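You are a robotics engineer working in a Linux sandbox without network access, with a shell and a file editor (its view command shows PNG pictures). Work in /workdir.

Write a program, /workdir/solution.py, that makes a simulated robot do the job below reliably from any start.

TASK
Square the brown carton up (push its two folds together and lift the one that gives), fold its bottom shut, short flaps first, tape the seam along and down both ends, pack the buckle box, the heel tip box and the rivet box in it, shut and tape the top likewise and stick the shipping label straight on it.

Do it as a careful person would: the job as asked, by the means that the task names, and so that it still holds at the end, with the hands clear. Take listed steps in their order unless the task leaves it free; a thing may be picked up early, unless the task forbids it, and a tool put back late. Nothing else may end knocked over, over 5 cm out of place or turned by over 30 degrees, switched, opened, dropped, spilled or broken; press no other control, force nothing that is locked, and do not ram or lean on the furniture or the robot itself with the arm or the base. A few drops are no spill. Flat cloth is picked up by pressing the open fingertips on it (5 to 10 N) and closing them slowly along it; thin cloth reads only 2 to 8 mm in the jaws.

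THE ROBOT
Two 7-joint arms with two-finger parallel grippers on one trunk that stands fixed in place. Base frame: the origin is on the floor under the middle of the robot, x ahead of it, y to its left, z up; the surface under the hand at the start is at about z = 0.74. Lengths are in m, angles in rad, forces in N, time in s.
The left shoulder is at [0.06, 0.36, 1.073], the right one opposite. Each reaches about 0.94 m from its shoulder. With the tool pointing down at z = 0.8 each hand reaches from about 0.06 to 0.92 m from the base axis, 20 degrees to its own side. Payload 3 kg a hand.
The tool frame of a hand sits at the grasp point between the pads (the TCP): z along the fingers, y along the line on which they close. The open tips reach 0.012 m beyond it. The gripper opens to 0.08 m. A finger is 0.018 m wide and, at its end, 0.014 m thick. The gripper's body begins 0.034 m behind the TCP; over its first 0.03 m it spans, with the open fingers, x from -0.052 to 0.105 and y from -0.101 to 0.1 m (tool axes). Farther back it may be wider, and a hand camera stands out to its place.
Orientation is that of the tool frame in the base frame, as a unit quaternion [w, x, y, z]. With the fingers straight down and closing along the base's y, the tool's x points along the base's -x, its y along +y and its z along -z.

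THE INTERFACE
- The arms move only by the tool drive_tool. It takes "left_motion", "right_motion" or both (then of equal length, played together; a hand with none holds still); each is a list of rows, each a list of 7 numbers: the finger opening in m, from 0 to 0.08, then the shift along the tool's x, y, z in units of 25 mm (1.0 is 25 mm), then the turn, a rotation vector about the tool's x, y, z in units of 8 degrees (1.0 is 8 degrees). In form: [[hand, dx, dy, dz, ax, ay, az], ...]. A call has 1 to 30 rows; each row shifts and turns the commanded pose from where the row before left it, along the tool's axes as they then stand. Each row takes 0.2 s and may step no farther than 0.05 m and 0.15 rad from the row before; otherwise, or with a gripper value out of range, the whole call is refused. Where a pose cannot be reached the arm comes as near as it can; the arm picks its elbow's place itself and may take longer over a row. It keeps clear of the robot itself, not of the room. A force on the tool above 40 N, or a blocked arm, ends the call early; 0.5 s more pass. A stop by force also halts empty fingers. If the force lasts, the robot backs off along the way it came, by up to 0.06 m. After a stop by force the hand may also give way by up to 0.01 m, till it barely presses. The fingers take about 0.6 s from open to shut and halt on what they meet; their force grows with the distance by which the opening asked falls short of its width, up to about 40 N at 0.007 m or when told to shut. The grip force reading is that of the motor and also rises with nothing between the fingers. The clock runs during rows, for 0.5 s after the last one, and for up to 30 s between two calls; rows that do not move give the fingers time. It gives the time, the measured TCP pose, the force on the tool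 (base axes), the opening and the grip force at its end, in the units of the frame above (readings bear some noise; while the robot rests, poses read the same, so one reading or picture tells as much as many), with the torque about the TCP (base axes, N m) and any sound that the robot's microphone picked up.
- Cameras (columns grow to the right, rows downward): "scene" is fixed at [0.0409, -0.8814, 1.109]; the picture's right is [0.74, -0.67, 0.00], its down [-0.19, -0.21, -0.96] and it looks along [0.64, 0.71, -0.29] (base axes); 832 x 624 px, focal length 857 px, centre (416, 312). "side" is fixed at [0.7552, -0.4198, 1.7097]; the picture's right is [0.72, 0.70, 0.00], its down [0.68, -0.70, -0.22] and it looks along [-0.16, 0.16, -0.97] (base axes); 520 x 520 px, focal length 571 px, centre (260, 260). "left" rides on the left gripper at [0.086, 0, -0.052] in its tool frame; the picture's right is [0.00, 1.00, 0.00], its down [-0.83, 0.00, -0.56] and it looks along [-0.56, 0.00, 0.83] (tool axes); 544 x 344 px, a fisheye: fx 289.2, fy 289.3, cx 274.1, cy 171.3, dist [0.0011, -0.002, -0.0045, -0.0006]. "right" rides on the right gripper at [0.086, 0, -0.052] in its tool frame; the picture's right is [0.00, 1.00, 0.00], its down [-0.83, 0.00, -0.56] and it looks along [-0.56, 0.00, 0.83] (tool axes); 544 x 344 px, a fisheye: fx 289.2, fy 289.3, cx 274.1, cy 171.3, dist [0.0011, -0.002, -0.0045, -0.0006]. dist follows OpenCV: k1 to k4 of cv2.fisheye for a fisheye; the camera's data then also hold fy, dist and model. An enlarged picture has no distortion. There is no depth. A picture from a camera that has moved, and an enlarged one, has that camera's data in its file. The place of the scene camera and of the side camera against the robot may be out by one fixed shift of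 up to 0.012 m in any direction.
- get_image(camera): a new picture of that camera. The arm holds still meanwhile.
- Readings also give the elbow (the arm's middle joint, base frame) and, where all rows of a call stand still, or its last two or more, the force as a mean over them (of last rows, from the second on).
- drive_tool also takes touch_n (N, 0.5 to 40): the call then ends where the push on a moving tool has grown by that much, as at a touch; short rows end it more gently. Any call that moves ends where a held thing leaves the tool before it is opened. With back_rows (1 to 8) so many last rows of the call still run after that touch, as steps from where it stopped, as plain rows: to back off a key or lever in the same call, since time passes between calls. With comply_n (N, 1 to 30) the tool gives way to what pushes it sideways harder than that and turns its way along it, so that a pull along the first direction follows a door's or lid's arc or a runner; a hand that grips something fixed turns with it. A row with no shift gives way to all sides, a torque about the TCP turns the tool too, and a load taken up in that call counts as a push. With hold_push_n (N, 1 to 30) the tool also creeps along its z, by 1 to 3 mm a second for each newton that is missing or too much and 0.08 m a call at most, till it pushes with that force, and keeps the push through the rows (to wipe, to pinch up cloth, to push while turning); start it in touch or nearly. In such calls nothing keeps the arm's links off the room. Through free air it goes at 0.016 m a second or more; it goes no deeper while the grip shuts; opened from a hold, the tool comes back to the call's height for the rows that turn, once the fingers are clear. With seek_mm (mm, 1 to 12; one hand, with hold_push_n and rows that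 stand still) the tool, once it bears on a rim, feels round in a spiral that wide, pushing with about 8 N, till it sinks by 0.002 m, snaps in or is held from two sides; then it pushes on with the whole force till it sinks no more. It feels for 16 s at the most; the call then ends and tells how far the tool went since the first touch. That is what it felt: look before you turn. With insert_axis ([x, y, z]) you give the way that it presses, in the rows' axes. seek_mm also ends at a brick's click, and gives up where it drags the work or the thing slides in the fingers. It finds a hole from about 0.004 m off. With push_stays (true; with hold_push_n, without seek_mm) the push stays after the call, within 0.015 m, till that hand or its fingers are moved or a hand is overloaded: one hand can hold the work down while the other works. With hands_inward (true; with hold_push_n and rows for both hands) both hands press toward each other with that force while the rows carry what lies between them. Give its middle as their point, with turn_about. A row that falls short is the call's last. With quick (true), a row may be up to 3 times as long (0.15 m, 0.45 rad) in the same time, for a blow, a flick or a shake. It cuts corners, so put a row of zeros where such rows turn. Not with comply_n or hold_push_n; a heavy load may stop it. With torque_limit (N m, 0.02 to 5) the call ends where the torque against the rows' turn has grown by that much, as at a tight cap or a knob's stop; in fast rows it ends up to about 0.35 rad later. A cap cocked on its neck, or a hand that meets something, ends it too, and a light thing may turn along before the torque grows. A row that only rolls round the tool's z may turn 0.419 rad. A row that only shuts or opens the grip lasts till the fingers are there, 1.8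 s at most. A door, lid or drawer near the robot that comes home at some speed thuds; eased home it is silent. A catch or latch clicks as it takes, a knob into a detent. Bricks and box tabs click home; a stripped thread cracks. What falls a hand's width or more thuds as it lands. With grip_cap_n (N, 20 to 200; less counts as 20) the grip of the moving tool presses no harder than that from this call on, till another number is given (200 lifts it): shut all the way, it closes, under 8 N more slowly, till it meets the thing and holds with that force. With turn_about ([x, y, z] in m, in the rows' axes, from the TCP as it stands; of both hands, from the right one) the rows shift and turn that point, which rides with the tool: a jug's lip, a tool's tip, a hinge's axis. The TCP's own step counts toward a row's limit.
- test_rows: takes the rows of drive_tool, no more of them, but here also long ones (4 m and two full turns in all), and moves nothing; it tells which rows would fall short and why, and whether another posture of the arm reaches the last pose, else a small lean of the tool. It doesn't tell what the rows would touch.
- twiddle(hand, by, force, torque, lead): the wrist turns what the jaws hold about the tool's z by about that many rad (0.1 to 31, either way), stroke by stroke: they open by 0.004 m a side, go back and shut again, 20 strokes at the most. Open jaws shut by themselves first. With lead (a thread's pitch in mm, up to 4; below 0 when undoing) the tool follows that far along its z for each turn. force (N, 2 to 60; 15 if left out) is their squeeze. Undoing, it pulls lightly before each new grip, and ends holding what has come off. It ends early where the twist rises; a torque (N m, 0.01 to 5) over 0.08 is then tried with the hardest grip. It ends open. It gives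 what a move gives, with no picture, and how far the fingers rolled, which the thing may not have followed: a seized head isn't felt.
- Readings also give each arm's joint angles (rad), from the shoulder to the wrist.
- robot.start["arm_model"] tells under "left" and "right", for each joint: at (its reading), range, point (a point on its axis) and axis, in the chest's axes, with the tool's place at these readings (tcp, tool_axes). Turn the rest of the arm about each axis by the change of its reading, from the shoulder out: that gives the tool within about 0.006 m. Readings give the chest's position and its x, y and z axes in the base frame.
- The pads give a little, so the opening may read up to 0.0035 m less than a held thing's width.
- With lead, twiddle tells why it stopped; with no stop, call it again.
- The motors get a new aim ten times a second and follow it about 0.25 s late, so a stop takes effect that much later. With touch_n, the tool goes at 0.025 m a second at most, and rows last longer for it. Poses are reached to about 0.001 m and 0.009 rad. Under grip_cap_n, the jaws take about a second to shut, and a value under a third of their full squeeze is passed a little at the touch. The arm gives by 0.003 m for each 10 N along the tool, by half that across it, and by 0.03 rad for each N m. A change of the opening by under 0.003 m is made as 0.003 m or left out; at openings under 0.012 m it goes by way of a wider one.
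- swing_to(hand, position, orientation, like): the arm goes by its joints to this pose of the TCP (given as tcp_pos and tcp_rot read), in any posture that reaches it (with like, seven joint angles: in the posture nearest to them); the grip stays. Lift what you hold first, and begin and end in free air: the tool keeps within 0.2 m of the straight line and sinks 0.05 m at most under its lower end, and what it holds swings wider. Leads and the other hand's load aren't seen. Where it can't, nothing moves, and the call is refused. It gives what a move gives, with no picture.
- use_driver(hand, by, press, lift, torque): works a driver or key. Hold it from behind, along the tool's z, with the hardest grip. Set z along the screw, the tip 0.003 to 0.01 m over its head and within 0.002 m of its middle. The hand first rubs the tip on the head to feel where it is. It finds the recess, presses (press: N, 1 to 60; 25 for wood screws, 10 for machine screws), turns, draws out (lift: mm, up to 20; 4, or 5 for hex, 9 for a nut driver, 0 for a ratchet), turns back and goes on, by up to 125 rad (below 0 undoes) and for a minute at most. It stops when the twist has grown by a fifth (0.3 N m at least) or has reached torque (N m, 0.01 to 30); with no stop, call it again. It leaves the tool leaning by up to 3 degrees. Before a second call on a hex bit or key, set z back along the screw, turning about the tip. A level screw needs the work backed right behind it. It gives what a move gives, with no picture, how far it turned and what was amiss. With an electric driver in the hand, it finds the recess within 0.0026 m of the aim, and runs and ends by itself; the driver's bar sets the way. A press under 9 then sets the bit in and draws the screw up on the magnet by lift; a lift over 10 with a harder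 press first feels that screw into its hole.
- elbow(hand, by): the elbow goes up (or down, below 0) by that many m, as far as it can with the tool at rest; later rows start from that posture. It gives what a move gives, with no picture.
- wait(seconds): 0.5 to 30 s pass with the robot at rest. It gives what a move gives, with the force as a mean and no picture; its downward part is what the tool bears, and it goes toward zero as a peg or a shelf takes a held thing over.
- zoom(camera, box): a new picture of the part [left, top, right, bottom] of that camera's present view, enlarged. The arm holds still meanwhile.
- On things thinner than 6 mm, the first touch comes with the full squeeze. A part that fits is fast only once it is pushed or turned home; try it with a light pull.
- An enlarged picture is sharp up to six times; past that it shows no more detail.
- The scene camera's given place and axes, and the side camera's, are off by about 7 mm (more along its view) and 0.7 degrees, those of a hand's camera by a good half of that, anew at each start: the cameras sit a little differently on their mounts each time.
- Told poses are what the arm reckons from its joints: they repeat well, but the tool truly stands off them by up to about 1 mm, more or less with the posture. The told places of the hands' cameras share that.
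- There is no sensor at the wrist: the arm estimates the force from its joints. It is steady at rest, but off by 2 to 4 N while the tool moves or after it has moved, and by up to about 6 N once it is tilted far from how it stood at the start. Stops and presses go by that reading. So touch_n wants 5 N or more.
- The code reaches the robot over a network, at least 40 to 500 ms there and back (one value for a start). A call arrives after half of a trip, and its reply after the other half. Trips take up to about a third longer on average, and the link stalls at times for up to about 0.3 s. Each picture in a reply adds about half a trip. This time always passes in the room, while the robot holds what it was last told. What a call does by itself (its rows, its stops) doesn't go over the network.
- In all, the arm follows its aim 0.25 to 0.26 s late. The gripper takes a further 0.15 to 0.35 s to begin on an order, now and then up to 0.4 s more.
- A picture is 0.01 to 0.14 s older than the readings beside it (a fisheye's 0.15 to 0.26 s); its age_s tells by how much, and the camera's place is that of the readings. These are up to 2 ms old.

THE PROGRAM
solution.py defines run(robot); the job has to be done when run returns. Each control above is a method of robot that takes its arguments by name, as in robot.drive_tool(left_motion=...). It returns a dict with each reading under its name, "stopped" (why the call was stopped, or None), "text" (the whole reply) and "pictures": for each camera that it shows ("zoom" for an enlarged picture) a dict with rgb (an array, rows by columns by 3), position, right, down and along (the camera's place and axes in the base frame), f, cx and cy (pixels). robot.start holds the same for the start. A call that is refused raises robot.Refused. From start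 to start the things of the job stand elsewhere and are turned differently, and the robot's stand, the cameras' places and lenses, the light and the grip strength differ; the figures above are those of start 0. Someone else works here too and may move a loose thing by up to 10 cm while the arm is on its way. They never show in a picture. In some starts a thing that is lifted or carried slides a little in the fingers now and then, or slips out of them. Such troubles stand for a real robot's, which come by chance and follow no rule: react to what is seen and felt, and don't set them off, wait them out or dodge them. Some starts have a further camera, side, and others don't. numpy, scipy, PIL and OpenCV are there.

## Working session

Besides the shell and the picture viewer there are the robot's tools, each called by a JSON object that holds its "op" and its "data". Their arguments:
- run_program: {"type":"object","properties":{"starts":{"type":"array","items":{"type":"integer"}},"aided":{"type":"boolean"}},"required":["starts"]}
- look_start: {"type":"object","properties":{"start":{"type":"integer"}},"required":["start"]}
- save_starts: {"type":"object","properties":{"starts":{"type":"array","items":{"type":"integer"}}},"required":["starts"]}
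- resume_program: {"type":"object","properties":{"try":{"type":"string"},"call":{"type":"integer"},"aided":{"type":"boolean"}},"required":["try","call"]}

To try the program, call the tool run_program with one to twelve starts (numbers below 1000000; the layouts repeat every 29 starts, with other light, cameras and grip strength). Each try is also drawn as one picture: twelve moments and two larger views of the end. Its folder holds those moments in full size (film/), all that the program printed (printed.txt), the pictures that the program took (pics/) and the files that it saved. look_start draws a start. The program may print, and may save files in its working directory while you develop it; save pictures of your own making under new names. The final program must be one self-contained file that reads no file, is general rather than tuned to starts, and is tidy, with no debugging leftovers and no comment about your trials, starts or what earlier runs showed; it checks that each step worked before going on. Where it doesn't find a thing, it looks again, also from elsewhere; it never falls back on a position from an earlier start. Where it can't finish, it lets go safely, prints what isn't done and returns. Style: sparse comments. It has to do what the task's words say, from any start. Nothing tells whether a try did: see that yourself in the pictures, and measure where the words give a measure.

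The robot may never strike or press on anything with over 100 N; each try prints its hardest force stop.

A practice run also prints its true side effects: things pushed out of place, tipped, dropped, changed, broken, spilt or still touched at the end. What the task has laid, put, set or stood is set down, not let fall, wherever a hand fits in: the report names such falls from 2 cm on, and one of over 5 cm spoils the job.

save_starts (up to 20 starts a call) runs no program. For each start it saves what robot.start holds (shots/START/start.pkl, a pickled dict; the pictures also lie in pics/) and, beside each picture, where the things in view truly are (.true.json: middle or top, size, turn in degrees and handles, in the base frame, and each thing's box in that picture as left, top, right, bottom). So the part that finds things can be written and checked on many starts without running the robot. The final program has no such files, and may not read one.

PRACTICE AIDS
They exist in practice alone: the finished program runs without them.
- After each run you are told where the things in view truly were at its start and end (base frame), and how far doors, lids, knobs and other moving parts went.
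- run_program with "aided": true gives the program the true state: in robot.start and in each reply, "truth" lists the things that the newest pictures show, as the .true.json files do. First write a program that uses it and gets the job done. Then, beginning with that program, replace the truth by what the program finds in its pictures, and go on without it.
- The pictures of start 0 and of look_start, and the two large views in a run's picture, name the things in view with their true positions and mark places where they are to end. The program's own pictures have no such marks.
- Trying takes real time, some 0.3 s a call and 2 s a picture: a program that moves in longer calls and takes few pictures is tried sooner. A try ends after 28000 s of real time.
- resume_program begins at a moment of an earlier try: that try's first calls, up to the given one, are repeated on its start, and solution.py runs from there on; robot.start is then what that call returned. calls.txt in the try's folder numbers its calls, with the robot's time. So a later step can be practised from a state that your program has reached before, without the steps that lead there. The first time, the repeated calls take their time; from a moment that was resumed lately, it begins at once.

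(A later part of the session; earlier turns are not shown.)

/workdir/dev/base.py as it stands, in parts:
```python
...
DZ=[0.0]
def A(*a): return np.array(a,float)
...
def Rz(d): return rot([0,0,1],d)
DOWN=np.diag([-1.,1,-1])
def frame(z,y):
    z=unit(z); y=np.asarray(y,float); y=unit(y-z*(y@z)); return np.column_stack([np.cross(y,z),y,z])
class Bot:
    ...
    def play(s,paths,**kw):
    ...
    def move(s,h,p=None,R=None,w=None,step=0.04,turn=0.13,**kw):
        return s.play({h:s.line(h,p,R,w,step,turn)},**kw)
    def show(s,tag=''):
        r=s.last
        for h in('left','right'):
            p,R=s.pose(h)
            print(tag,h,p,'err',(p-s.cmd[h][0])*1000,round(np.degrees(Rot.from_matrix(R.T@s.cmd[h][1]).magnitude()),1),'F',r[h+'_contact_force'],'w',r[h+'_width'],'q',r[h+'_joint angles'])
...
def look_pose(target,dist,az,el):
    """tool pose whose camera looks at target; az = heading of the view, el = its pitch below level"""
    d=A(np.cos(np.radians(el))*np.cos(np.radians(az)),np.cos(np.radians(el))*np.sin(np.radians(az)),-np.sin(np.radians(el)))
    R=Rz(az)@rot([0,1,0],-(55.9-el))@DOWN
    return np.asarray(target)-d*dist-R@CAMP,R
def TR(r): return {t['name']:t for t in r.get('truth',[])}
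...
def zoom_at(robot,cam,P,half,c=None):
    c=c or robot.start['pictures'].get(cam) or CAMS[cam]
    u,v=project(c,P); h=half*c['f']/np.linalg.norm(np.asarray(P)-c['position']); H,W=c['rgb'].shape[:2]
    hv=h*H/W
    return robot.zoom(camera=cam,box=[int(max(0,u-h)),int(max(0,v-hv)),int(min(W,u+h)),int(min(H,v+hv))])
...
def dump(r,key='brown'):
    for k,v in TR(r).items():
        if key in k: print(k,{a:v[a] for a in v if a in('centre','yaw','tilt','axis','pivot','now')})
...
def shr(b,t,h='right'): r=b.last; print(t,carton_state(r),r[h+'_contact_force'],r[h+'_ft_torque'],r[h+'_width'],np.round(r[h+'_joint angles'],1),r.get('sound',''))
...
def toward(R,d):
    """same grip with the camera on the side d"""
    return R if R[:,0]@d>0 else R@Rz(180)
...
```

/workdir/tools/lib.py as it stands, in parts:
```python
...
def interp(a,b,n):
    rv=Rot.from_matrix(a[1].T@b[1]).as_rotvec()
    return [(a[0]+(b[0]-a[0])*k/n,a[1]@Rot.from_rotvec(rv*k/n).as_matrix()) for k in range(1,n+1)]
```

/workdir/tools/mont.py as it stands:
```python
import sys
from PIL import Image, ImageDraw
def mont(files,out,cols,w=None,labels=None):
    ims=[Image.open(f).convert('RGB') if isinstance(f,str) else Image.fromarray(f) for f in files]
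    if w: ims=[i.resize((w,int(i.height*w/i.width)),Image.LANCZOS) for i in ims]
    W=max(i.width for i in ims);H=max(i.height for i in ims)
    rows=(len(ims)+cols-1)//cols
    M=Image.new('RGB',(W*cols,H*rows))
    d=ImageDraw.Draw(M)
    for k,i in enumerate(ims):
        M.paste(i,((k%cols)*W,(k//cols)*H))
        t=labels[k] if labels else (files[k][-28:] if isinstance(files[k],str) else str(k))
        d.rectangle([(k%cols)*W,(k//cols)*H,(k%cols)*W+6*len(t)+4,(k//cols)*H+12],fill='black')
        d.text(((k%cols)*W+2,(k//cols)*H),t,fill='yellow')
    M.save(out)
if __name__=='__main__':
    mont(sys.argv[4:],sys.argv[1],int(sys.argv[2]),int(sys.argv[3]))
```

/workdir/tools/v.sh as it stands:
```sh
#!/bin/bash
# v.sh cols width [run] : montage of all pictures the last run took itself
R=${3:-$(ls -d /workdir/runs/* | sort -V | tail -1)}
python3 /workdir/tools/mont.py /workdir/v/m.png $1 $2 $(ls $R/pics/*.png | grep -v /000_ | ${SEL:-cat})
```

View /workdir/v/m.png

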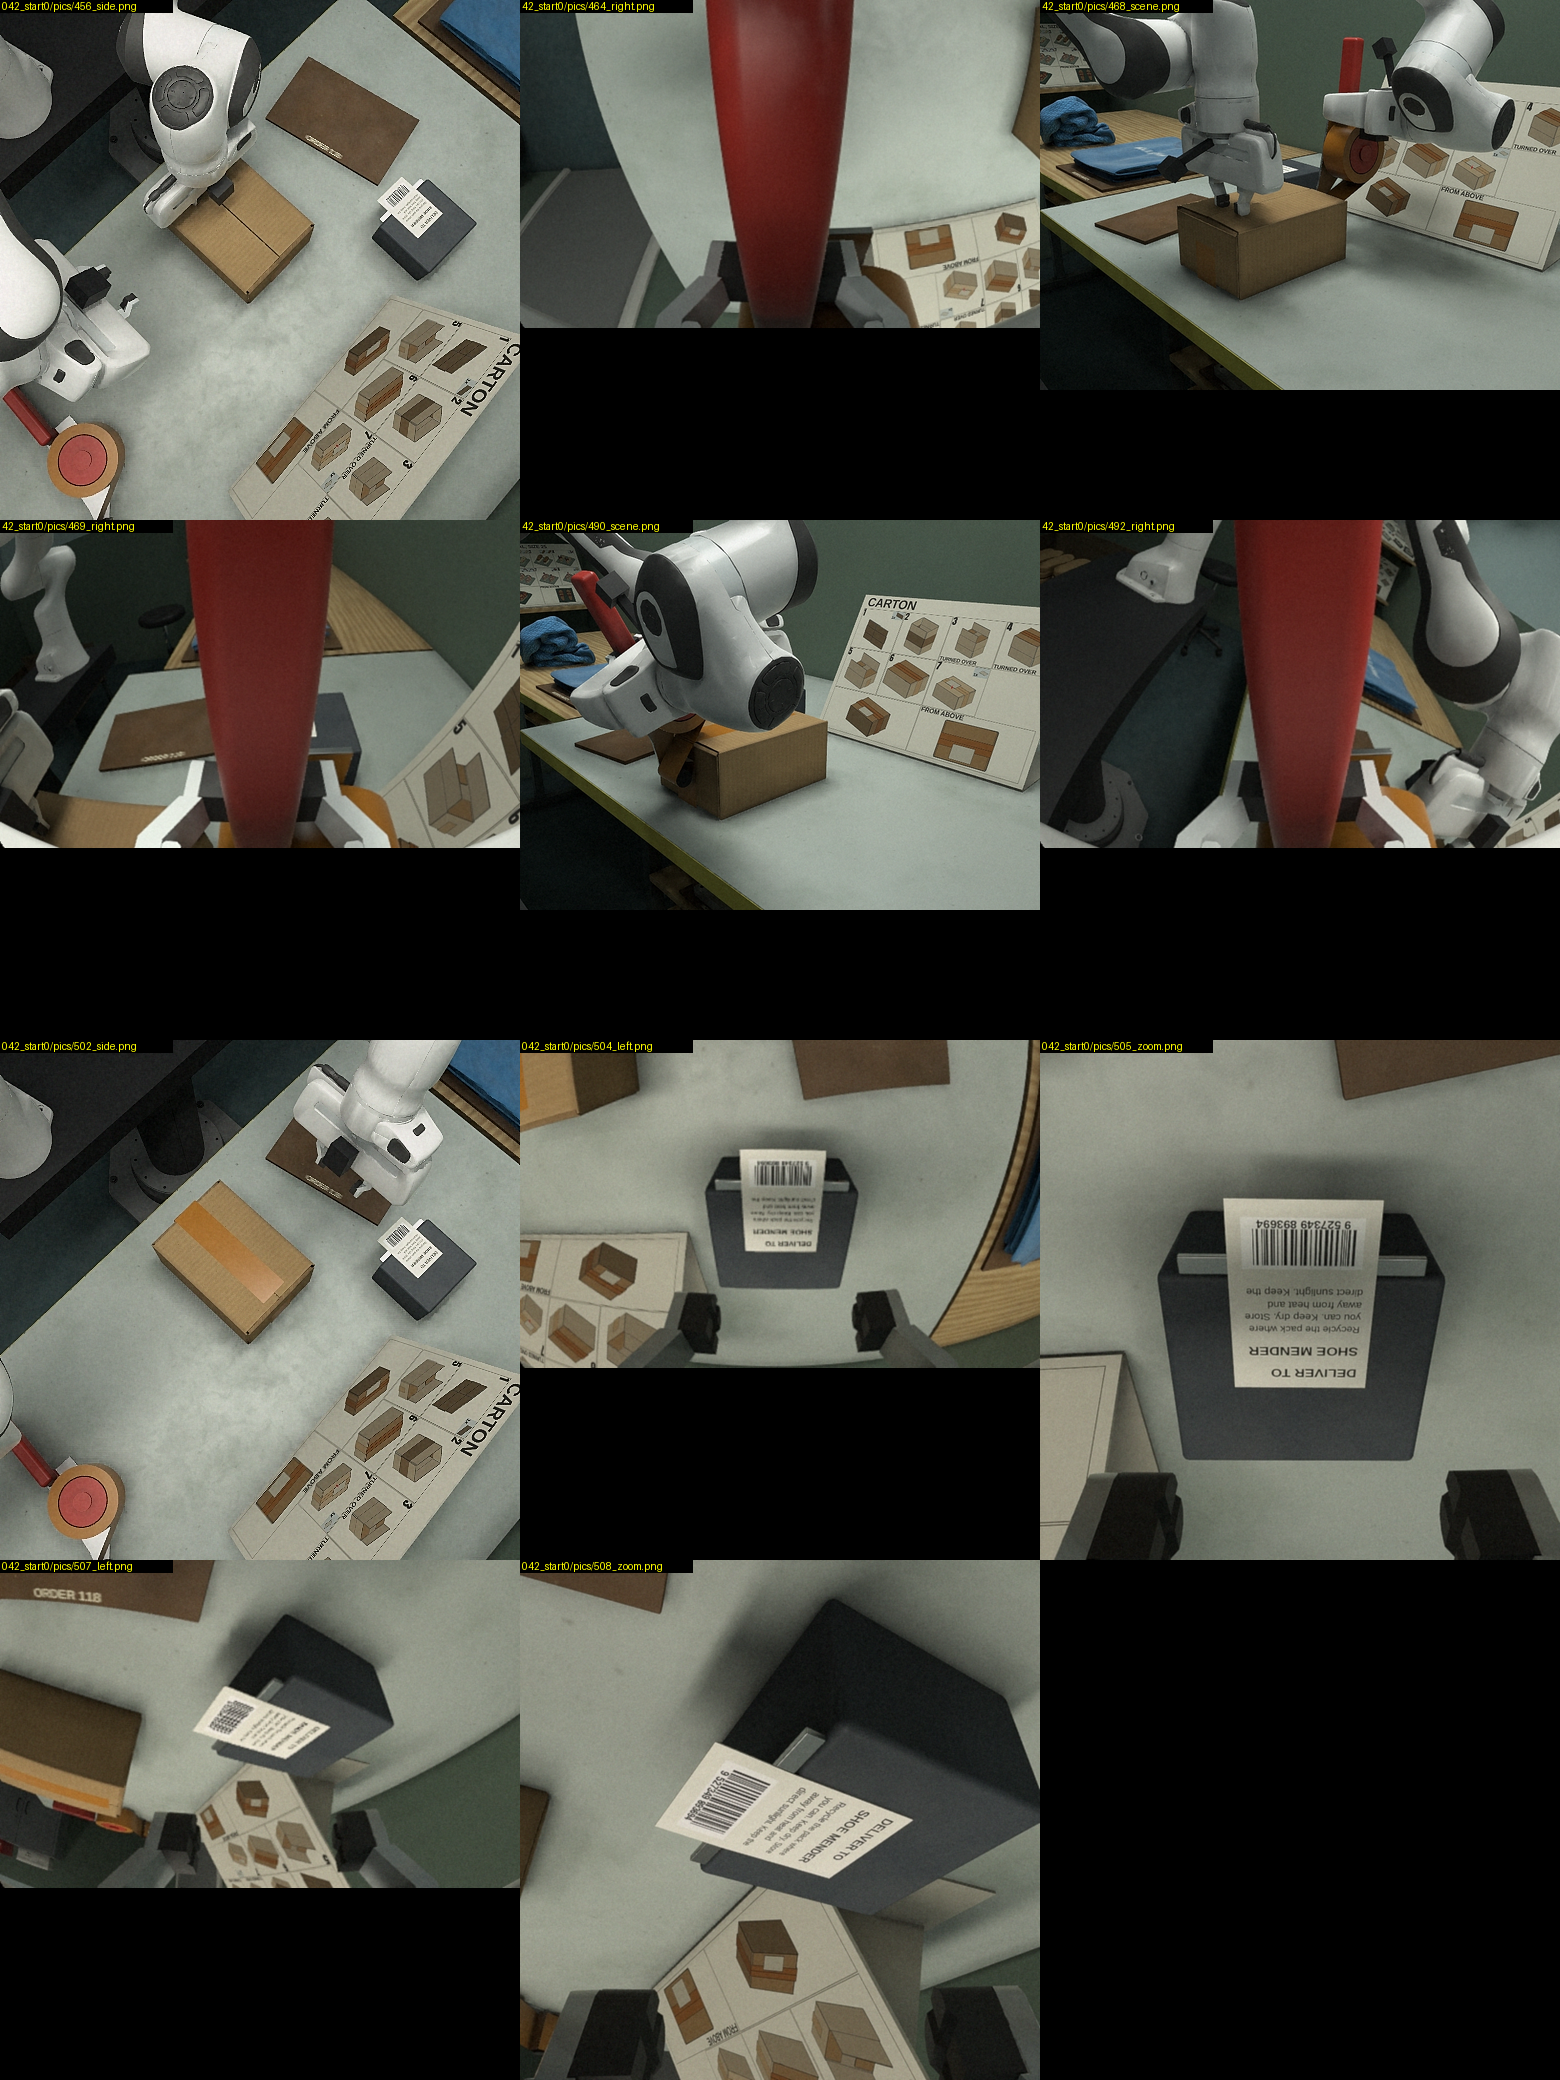

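```bash
cd /workdir
cat > dev/e1.py <<'EOF'
def run(robot):
    b=Bot(robot); b.w['left']=0.05; b.w['right']=0.05; dz=DZ[0]=-0.0735
    X,Y=A(1,0,0),A(0,1,0); c=A(0.528,-0.249,0)
    sc=robot.get_image(camera='scene')['pictures']['scene']
    zoom_at(robot,'scene',c-X*0.107+UP*0.8,0.09,sc)
    zoom_at(robot,'scene',A(0.83,-0.42,0.79),0.09,sc)
    P=c+X*0.107+UP*0.80
    b.move('right',A(0.62,-0.5,1.05)); b.move('right',*look_pose(P,0.22,125,50)); cam=robot.get_image(camera='right')['pictures']['right']; zoom_at(robot,'right',P,0.12,cam)
    b.move('right',A(0.5,-0.55,1.05),DOWN)
    L=A(0.722,-0.034,0.815); u=Rz(-1)[:,0]; pit=np.radians(40)
    z=u*np.cos(pit)-UP*np.sin(pit); R=toward(frame(z,UP),np.cross(UP,u)); tip=L-u*(0.045-0.013); p=tip-z*0.012
    b.move('left',p-u*0.04+UP*0.12,R,0.03); b.show()
    b.move('left',p-u*0.04); b.move('left',p,step=0.008); shr(b,'at','left')
    zoom_at(robot,'scene',L,0.08,sc)
    b.move('left',w=0.0,grip_cap_n=20); b.move('left'); print(b.last['left_width'],b.last['left_contact_force']); dump(b.last,'shipping')
    zoom_at(robot,'scene',L,0.08,sc)
    b.move('left',p-u*0.01+UP*0.02,step=0.005); print(b.last['left_width'],b.last['left_contact_force']); dump(b.last,'shipping')
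    zoom_at(robot,'scene',L,0.08,sc)
    b.move('left',p-u*0.05+UP*0.1,step=0.01); print(b.last['left_width'],b.last['left_contact_force']); dump(b.last,'shipping')
    zoom_at(robot,'scene',L+UP*0.07-u*0.04,0.1,sc); robot.get_image(camera='left')
EOF
cat dev/base.py dev/cam.py dev/e1.py > solution.py; tail -1 runs/042_start0/calls.txt
```

```text
432 863.4 s zoom
```

{"op": "resume_program", "data": {"try": "042_start0", "call": 432, "aided": true}}

```text
start 0: the program ran to its end; ended at 891 s after 20 calls; force stops 0; side effects: ct label is still touched; picture: runs/043_start0/film.png
truly, at the start (base frame, m): brown carton middle [0.55, -0.288, 0.742], turned -98.0 degrees; buckle box middle [0.436, 0.031, 0.766], turned 101.0 degrees; brown carton inside top [0.509, -0.282, 0.818], turned -98.0 degrees; heel tip box middle [0.522, 0.048, 0.767], turned 101.0 degrees; rivet box middle [0.604, 0.064, 0.764], turned 101.0 degrees; shipping label middle [0.722, -0.034, 0.815], turned -91.0 degrees; brown carton front bottom flap middle [0.465, -0.275, 0.742], turned to 0.0 degrees (shut 90.0, open 0.0); brown carton left bottom flap middle [0.473, -0.246, 0.748], turned to 0.0 degrees (shut 90.0, open 0.0); brown carton back bottom flap middle [0.444, -0.424, 0.751], turned to 0.0 degrees (shut 90.0, open 0.0); brown carton right bottom flap middle [0.443, -0.454, 0.744], turned to -0.0 degrees (shut 90.0, open 0.0); brown carton left wall middle [0.555, -0.258, 0.748], turned to 2.0 degrees (shut 90.0, open 0.0); brown carton back wall middle [0.529, -0.436, 0.751], turned to 178.0 degrees (shut 90.0, open 0.0); brown carton right wall middle [0.525, -0.466, 0.744], turned to 2.0 degrees (shut 90.0, open 0.0); order board middle [0.521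, 0.038, 0.744], turned 11.0 degrees; brown carton left top flap middle [0.636, -0.269, 0.748], turned to 0.0 degrees (shut 90.0, open 0.0); brown carton front top flap middle [0.636, -0.3, 0.742], turned to 0.0 degrees (shut 90.0, open 0.0)
truly, at the end (base frame, m): brown carton middle [0.529, -0.326, 0.79], turned -180.0 degrees; shipping label middle [0.667, -0.032, 0.889], turned -91.0 degrees; label feeder middle [0.76, -0.035, 0.777], turned -91.0 degrees; brown carton back wall middle [0.528, -0.173, 0.79], turned to 90.2 degrees (shut 90.0, open 0.0); order board middle [0.521, 0.038, 0.744], turned 11.0 degrees; brown carton back top flap middle [0.528, -0.211, 0.838], turned to 89.6 degrees (shut 90.0, open 0.0); brown carton left top flap middle [0.597, -0.249, 0.834], turned to 89.7 degrees (shut 90.0, open 0.0); brown carton left wall middle [0.635, -0.249, 0.79], turned to 89.8 degrees (shut 90.0, open 0.0); brown carton back bottom flap middle [0.528, -0.211, 0.742], turned to 90.0 degrees (shut 90.0, open 0.0); brown carton front top flap middle [0.529, -0.288, 0.838], turned to 89.6 degrees (shut 90.0, open 0.0); brown carton right top flap middle [0.46, -0.25, 0.834], turned to 89.7 degrees (shut 90.0, open 0.0); brown carton right wall middle [0.422, -0.25, 0.79], turned to 89.8 degrees (shut 90.0, open 0.0); red tape gun middle [0.592, -0.686, 0.769], turned -3.0 degrees; carton leaflet middle [0.906, -0.349, 0.873], turned -87.0 degrees
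truly, parts that move: brown carton front bottom flap turns from 90 (shut) to 0 (open) degrees: 0 at the start, 0 to 0 on the way, 0 at the end; brown carton left bottom flap turns from 90 (shut) to 0 (open) degrees: 0 at the start, 0 to 0 on the way, 0 at the end; brown carton back bottom flap turns from 90 (shut) to 0 (open) degrees: 0 at the start, 0 to 90 on the way, 90 at the end; brown carton right bottom flap turns from 90 (shut) to 0 (open) degrees: -0 at the start, -0 to 89.7 on the way, 89.7 at the end; brown carton left wall turns from 90 (shut) to 0 (open) degrees: 2 at the start, 2 to 89.8 on the way, 89.8 at the end; brown carton back wall turns from 90 (shut) to 0 (open) degrees: 178 at the start, 90.2 to 178 on the way, 90.2 at the end; brown carton right wall turns from 90 (shut) to 0 (open) degrees: 2 at the start, 2 to 89.8 on the way, 89.8 at the end; brown carton left top flap turns from 90 (shut) to 0 (open) degrees: 0 at the start, 0 to 89.7 on the way, 89.7 at the end
 left [ 0.6406 -0.033   0.9429] err [-0.2198 -0.417   0.1865] 0.2 F [1.7, 1.0, -0.5] w 0.0304 q [0.513, 0.466, 0.106, 1.901, -1.614, 0.471, 0.417]
 right [ 0.4998 -0.5496  1.0497] err [-0.2  0.4 -0.3] 0.3 F [-1.1, -0.5, -0.4] w 0.05 q [0.391, -0.253, -0.766, 2.33, -0.208, 1.002, -0.244]
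at C[0.529, -0.326, 0.79] yaw-180.0 tilt90 rw89.8 | B: | T: l89.7 r89.7 f89.6 b89.6  [2.8, 2.6, 0.4] [-0.25, 0.41, -0.06] 0.0304 [ 0.5  0.8  0.1  1.7 -1.8  0.5  0.6] 
0.0028 [-0.8, 5.6, 10.3]
shipping label {'centre': [0.727, -0.034, 0.821], 'yaw': -91.0, 'tilt': 0}
0.0003 [2.0, 2.9, -1.6]
shipping label {'centre': [0.716, -0.033, 0.828], 'yaw': -91.0, 'tilt': 10}
0.0003 [2.1, 3.1, -1.3]
shipping label {'centre': [0.667, -0.033, 0.889], 'yaw': -91.0, 'tilt': 46}
```

```bash
cd /workdir; tools/v.sh 4 450
```

```text
(no output)
```

View /workdir/v/m.png

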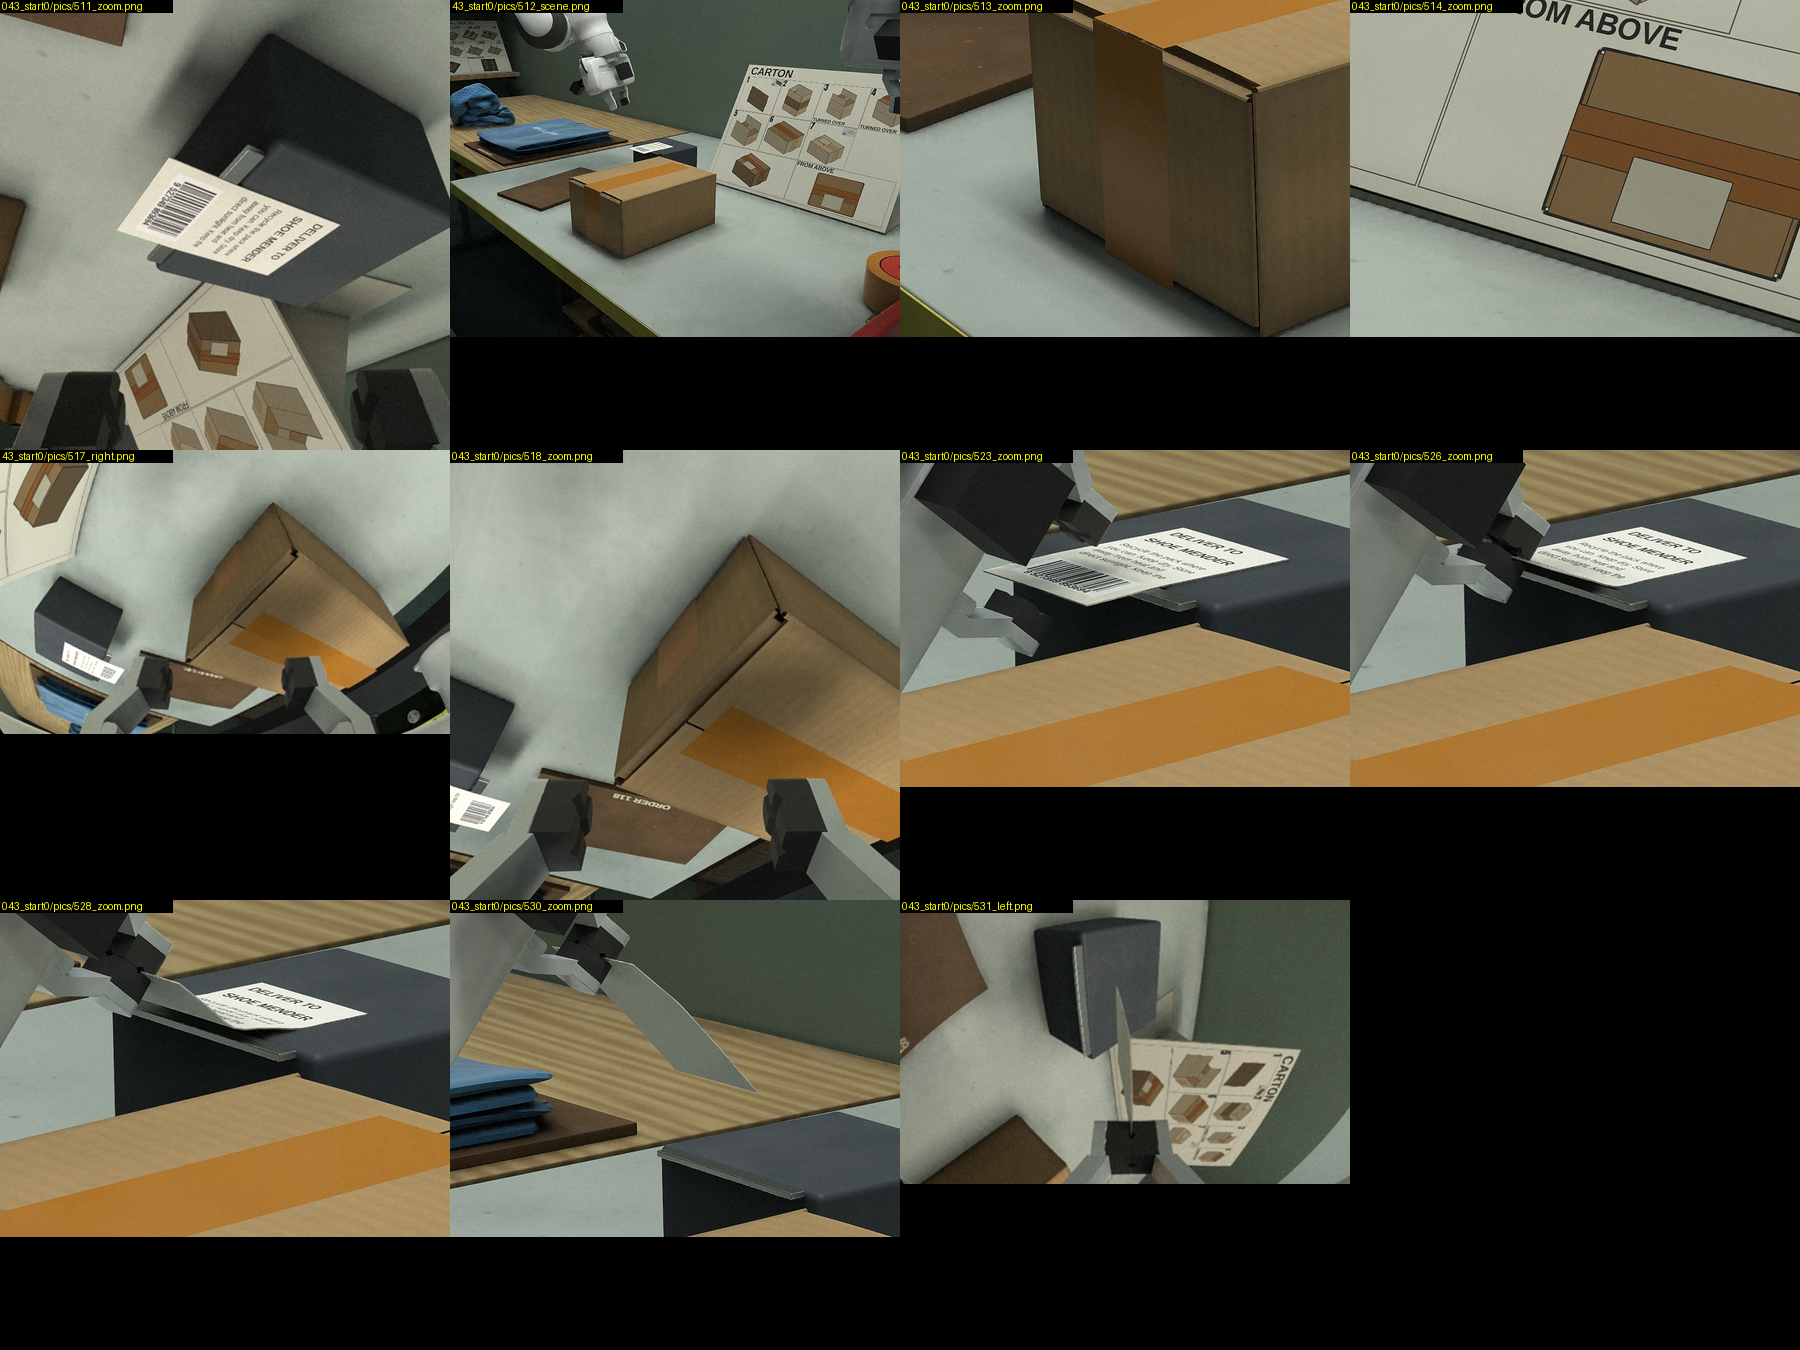

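```bash
cd /workdir
cat > dev/e1.py <<'EOF'
def run(robot):
    b=Bot(robot); b.w['left']=0.0; b.w['right']=0.05; dz=DZ[0]=-0.0735
    X,Y=A(1,0,0),A(0,1,0); c=A(0.528,-0.249,0); top=0.8402
    sc=robot.get_image(camera='scene')['pictures']['scene']
    E=c+X*0.045+Y*0.039+UP*top
    def pose(a,pit,r=0.0765,up=0):
        z=X*np.cos(np.radians(pit))-UP*np.sin(np.radians(pit)); R=toward(frame(z,UP),Y)
        tip=E+r*(-X*np.cos(np.radians(a))+UP*np.sin(np.radians(a)))+UP*up
        return tip-z*0.012,R,0.0
    def info(t):
        l=TR(b.last).get('shipping label',{}); print(t,l.get('centre'),l.get('yaw'),l.get('tilt'),b.last['left_contact_force'],b.last['right_contact_force'],b.last.get('sound',''))
    def pic(): zoom_at(robot,'scene',E-X*0.05+UP*0.015,0.085,sc)
    b.move('left',*pose(46,40,up=0.05)); b.move('left',*pose(46,40,up=0.004),step=0.01); info('hover'); pic()
    b.move('left',*pose(46,40,up=-0.001),step=0.002); info('touch'); pic()
    b.play({'left':[pose(a,np.interp(a,[10,46],[52,40]),0.076) for a in np.linspace(44,28,7)]}); info(28); pic()
    b.play({'left':[pose(a,np.interp(a,[10,46],[52,40]),0.0755) for a in np.linspace(26,10,7)]}); info(10); pic()
    b.move('left',w=0.012); info('open'); pic()
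    p,R=b.cmd['left']; b.move('left',p-X*0.025+UP*0.012,step=0.004); info('back'); pic()
    b.move('left',p-X*0.06+UP*0.06,step=0.01); info('up'); pic()
EOF
cat dev/base.py dev/cam.py dev/e1.py > solution.py; tail -1 runs/043_start0/calls.txt; cut -c1-230 runs/031_start0/printed.txt | sed -e 's/yaw.*//' | head -20
```

```text
452 891.3 s get_image
0.1280,0.865 [ 0.6803 -0.2623  0.8683] R [-2.8, 1.3, -1.9] [-0.14, -0.27, -0.3] L [0.4, 1.6, 6.6] C[0.551, -0.336, 0.864] 
0.1210,0.865 [ 0.6733 -0.2621  0.8681] R [-2.4, 1.4, -3.1] [0.06, -0.11, -0.23] L [0.0, 1.8, 7.0] C[0.551, -0.336, 0.864] 
0.1180,0.865 [ 0.6722 -0.2608  0.8674] R [-0.5, 2.1, -3.2] [0.05, -0.47, -0.12] L [0.0, 1.5, 6.8] C[0.551, -0.336, 0.864] 
0.1150,0.865 [ 0.6715 -0.2613  0.8674] R [0.4, 2.3, -2.0] [0.07, -0.79, -0.17] L [-0.5, 1.9, 7.0] C[0.55, -0.336, 0.864] 
0.1120,0.865 [ 0.6708 -0.2613  0.8665] R [2.5, 1.6, -2.1] [0.07, -1.11, -0.15] L [-2.1, 2.4, 7.2] C[0.55, -0.336, 0.864] 
0.1120,0.875 [ 0.6697 -0.2618  0.8763] R [2.0, 0.7, -2.6] [-0.13, -1.1, -0.38] L [-2.5, 2.3, 7.4] C[0.549, -0.336, 0.864] 
0.1120,0.890 [ 0.6695 -0.2617  0.8911] R [1.2, 0.3, -2.5] [-0.15, -1.02, -0.46] L [-2.8, 2.3, 7.5] C[0.549, -0.336, 0.864] 
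0.1120,0.905 [ 0.6693 -0.2618  0.906 ] R [1.4, 0.9, -3.4] [0.01, -1.01, -0.27] L [-3.0, 2.2, 7.0] C[0.549, -0.336, 0.864] 
0.1118,0.912 [ 0.6671 -0.2619  0.9157] R [0.4, 1.1, 0.1] [-0.12, -0.71, -0.28] L [-1.5, 1.0, 5.8] C[0.55, -0.336, 0.864] 
0.1090,0.916 [ 0.663  -0.2616  0.9187] R [0.4, 1.5, -1.4] [-0.16, -0.58, -0.28] L [-2.2, 1.5, 6.6] C[0.55, -0.336, 0.864] 
0.1046,0.919 [ 0.6606 -0.2611  0.9224] R [2.4, 0.8, 0.3] [-0.01, -0.72, -0.35] L [-2.1, 1.5, 6.4] C[0.55, -0.336, 0.864] 
0.1005,0.920 [ 0.6543 -0.261   0.9251] R [1.1, 0.2, 3.2] [0.02, -0.33, -0.22] L [-1.9, 1.5, 5.3] C[0.549, -0.336, 0.864] 
0.0800,0.920 [ 0.6295 -0.2614  0.9254] R [-2.1, 1.6, 4.7] [-0.1, 0.28, -0.14] L [-1.3, 1.2, 4.5] C[0.549, -0.336, 0.864] 
0.0600,0.920 [ 0.6093 -0.2612  0.9252] R [-2.1, 1.1, 4.8] [0.01, 0.28, -0.16] L [-1.7, 1.7, 5.2] C[0.549, -0.336, 0.864] 
0.0400,0.920 [ 0.5898 -0.2617  0.9251] R [-2.8, 1.4, 5.6] [0.04, 0.32, -0.17] L [-1.2, 1.5, 4.6] C[0.549, -0.336, 0.864] 
red tape gun {'centre': [0.665, -0.262, 1.055], '
```

{"op": "resume_program", "data": {"try": "043_start0", "call": 452, "aided": true}}

```text
start 0: the program ran to its end; ended at 910 s after 16 calls; force stops 0; side effects: none; picture: runs/044_start0/film.png
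truly, at the start (base frame, m): brown carton middle [0.55, -0.288, 0.742], turned -98.0 degrees; buckle box middle [0.436, 0.031, 0.766], turned 101.0 degrees; brown carton inside top [0.509, -0.282, 0.818], turned -98.0 degrees; heel tip box middle [0.522, 0.048, 0.767], turned 101.0 degrees; rivet box middle [0.604, 0.064, 0.764], turned 101.0 degrees; shipping label middle [0.722, -0.034, 0.815], turned -91.0 degrees; brown carton front bottom flap middle [0.465, -0.275, 0.742], turned to 0.0 degrees (shut 90.0, open 0.0); brown carton left bottom flap middle [0.473, -0.246, 0.748], turned to 0.0 degrees (shut 90.0, open 0.0); brown carton back bottom flap middle [0.444, -0.424, 0.751], turned to 0.0 degrees (shut 90.0, open 0.0); brown carton right bottom flap middle [0.443, -0.454, 0.744], turned to -0.0 degrees (shut 90.0, open 0.0); brown carton left wall middle [0.555, -0.258, 0.748], turned to 2.0 degrees (shut 90.0, open 0.0); brown carton back wall middle [0.529, -0.436, 0.751], turned to 178.0 degrees (shut 90.0, open 0.0); brown carton right wall middle [0.525, -0.466, 0.744], turned to 2.0 degrees (shut 90.0, open 0.0); order board middle [0.521, 0.038, 0.744], turned 11.0 degrees; brown carton left top flap middle [0.636, -0.269, 0.748], turned to 0.0 degrees (shut 90.0, open 0.0); brown carton front top flap middle [0.636, -0.3, 0.742], turned to 0.0 degrees (shut 90.0, open 0.0)
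truly, at the end (base frame, m): brown carton middle [0.529, -0.326, 0.79], turned -179.0 degrees; shipping label middle [0.53, -0.209, 0.84], turned -90.0 degrees; brown carton right top flap middle [0.46, -0.25, 0.834], turned to 89.7 degrees (shut 90.0, open 0.0); brown carton back top flap middle [0.528, -0.211, 0.838], turned to 89.6 degrees (shut 90.0, open 0.0); brown carton right wall middle [0.421, -0.25, 0.79], turned to 89.8 degrees (shut 90.0, open 0.0); brown carton front top flap middle [0.529, -0.288, 0.838], turned to 89.5 degrees (shut 90.0, open 0.0); brown carton back wall middle [0.527, -0.172, 0.79], turned to 90.2 degrees (shut 90.0, open 0.0); brown carton left top flap middle [0.597, -0.249, 0.834], turned to 89.7 degrees (shut 90.0, open 0.0); brown carton back bottom flap middle [0.528, -0.211, 0.742], turned to 90.0 degrees (shut 90.0, open 0.0); brown carton left wall middle [0.635, -0.248, 0.79], turned to 89.8 degrees (shut 90.0, open 0.0); order board middle [0.521, 0.038, 0.744], turned 11.0 degrees; red tape gun middle [0.592, -0.686, 0.769], turned -3.0 degrees; label feeder middle [0.76, -0.035, 0.777], turned -91.0 degrees
truly, parts that move: brown carton front bottom flap turns from 90 (shut) to 0 (open) degrees: 0 at the start, 0 to 0 on the way, 0 at the end; brown carton left bottom flap turns from 90 (shut) to 0 (open) degrees: 0 at the start, 0 to 0 on the way, 0 at the end; brown carton back bottom flap turns from 90 (shut) to 0 (open) degrees: 0 at the start, 0 to 90 on the way, 90 at the end; brown carton right bottom flap turns from 90 (shut) to 0 (open) degrees: -0 at the start, -0 to -0 on the way, -0 at the end; brown carton left wall turns from 90 (shut) to 0 (open) degrees: 2 at the start, 2 to 89.8 on the way, 89.8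 at the end; brown carton back wall turns from 90 (shut) to 0 (open) degrees: 178 at the start, 90.2 to 178 on the way, 90.2 at the end; brown carton right wall turns from 90 (shut) to 0 (open) degrees: 2 at the start, 2 to 89.8 on the way, 89.8 at the end; brown carton left top flap turns from 90 (shut) to 0 (open) degrees: 0 at the start, 0 to 89.7 on the way, 89.7 at the end
hover [0.547, -0.209, 0.873] -90.0 47 [1.8, 1.2, -0.9] [-0.5, 0.0, -0.2] 
touch [0.549, -0.209, 0.87] -90.0 42 [2.7, 1.9, -1.4] [-0.3, -0.1, -0.2] 
28 [0.54, -0.21, 0.861] -90.0 26 [2.1, 2.2, -0.7] [-0.3, -0.1, -0.1] 
10 [0.535, -0.209, 0.852] -90.0 0 [3.4, 3.6, 5.2] [-0.3, 0.0, -0.2] 
open [0.533, -0.209, 0.85] -90.0 0 [2.8, 1.9, -1.8] [-0.3, -0.1, -0.2] 
back [0.53, -0.209, 0.84] -90.0 0 [2.0, 3.0, -1.5] [-0.3, -0.1, -0.3] 
up [0.53, -0.209, 0.84] -90.0 0 [2.0, 0.9, -0.3] [-0.5, -0.3, -0.4]
```

```bash
cd /workdir; SEL="tail -7" tools/v.sh 4 450
```

```text
(no output)
```

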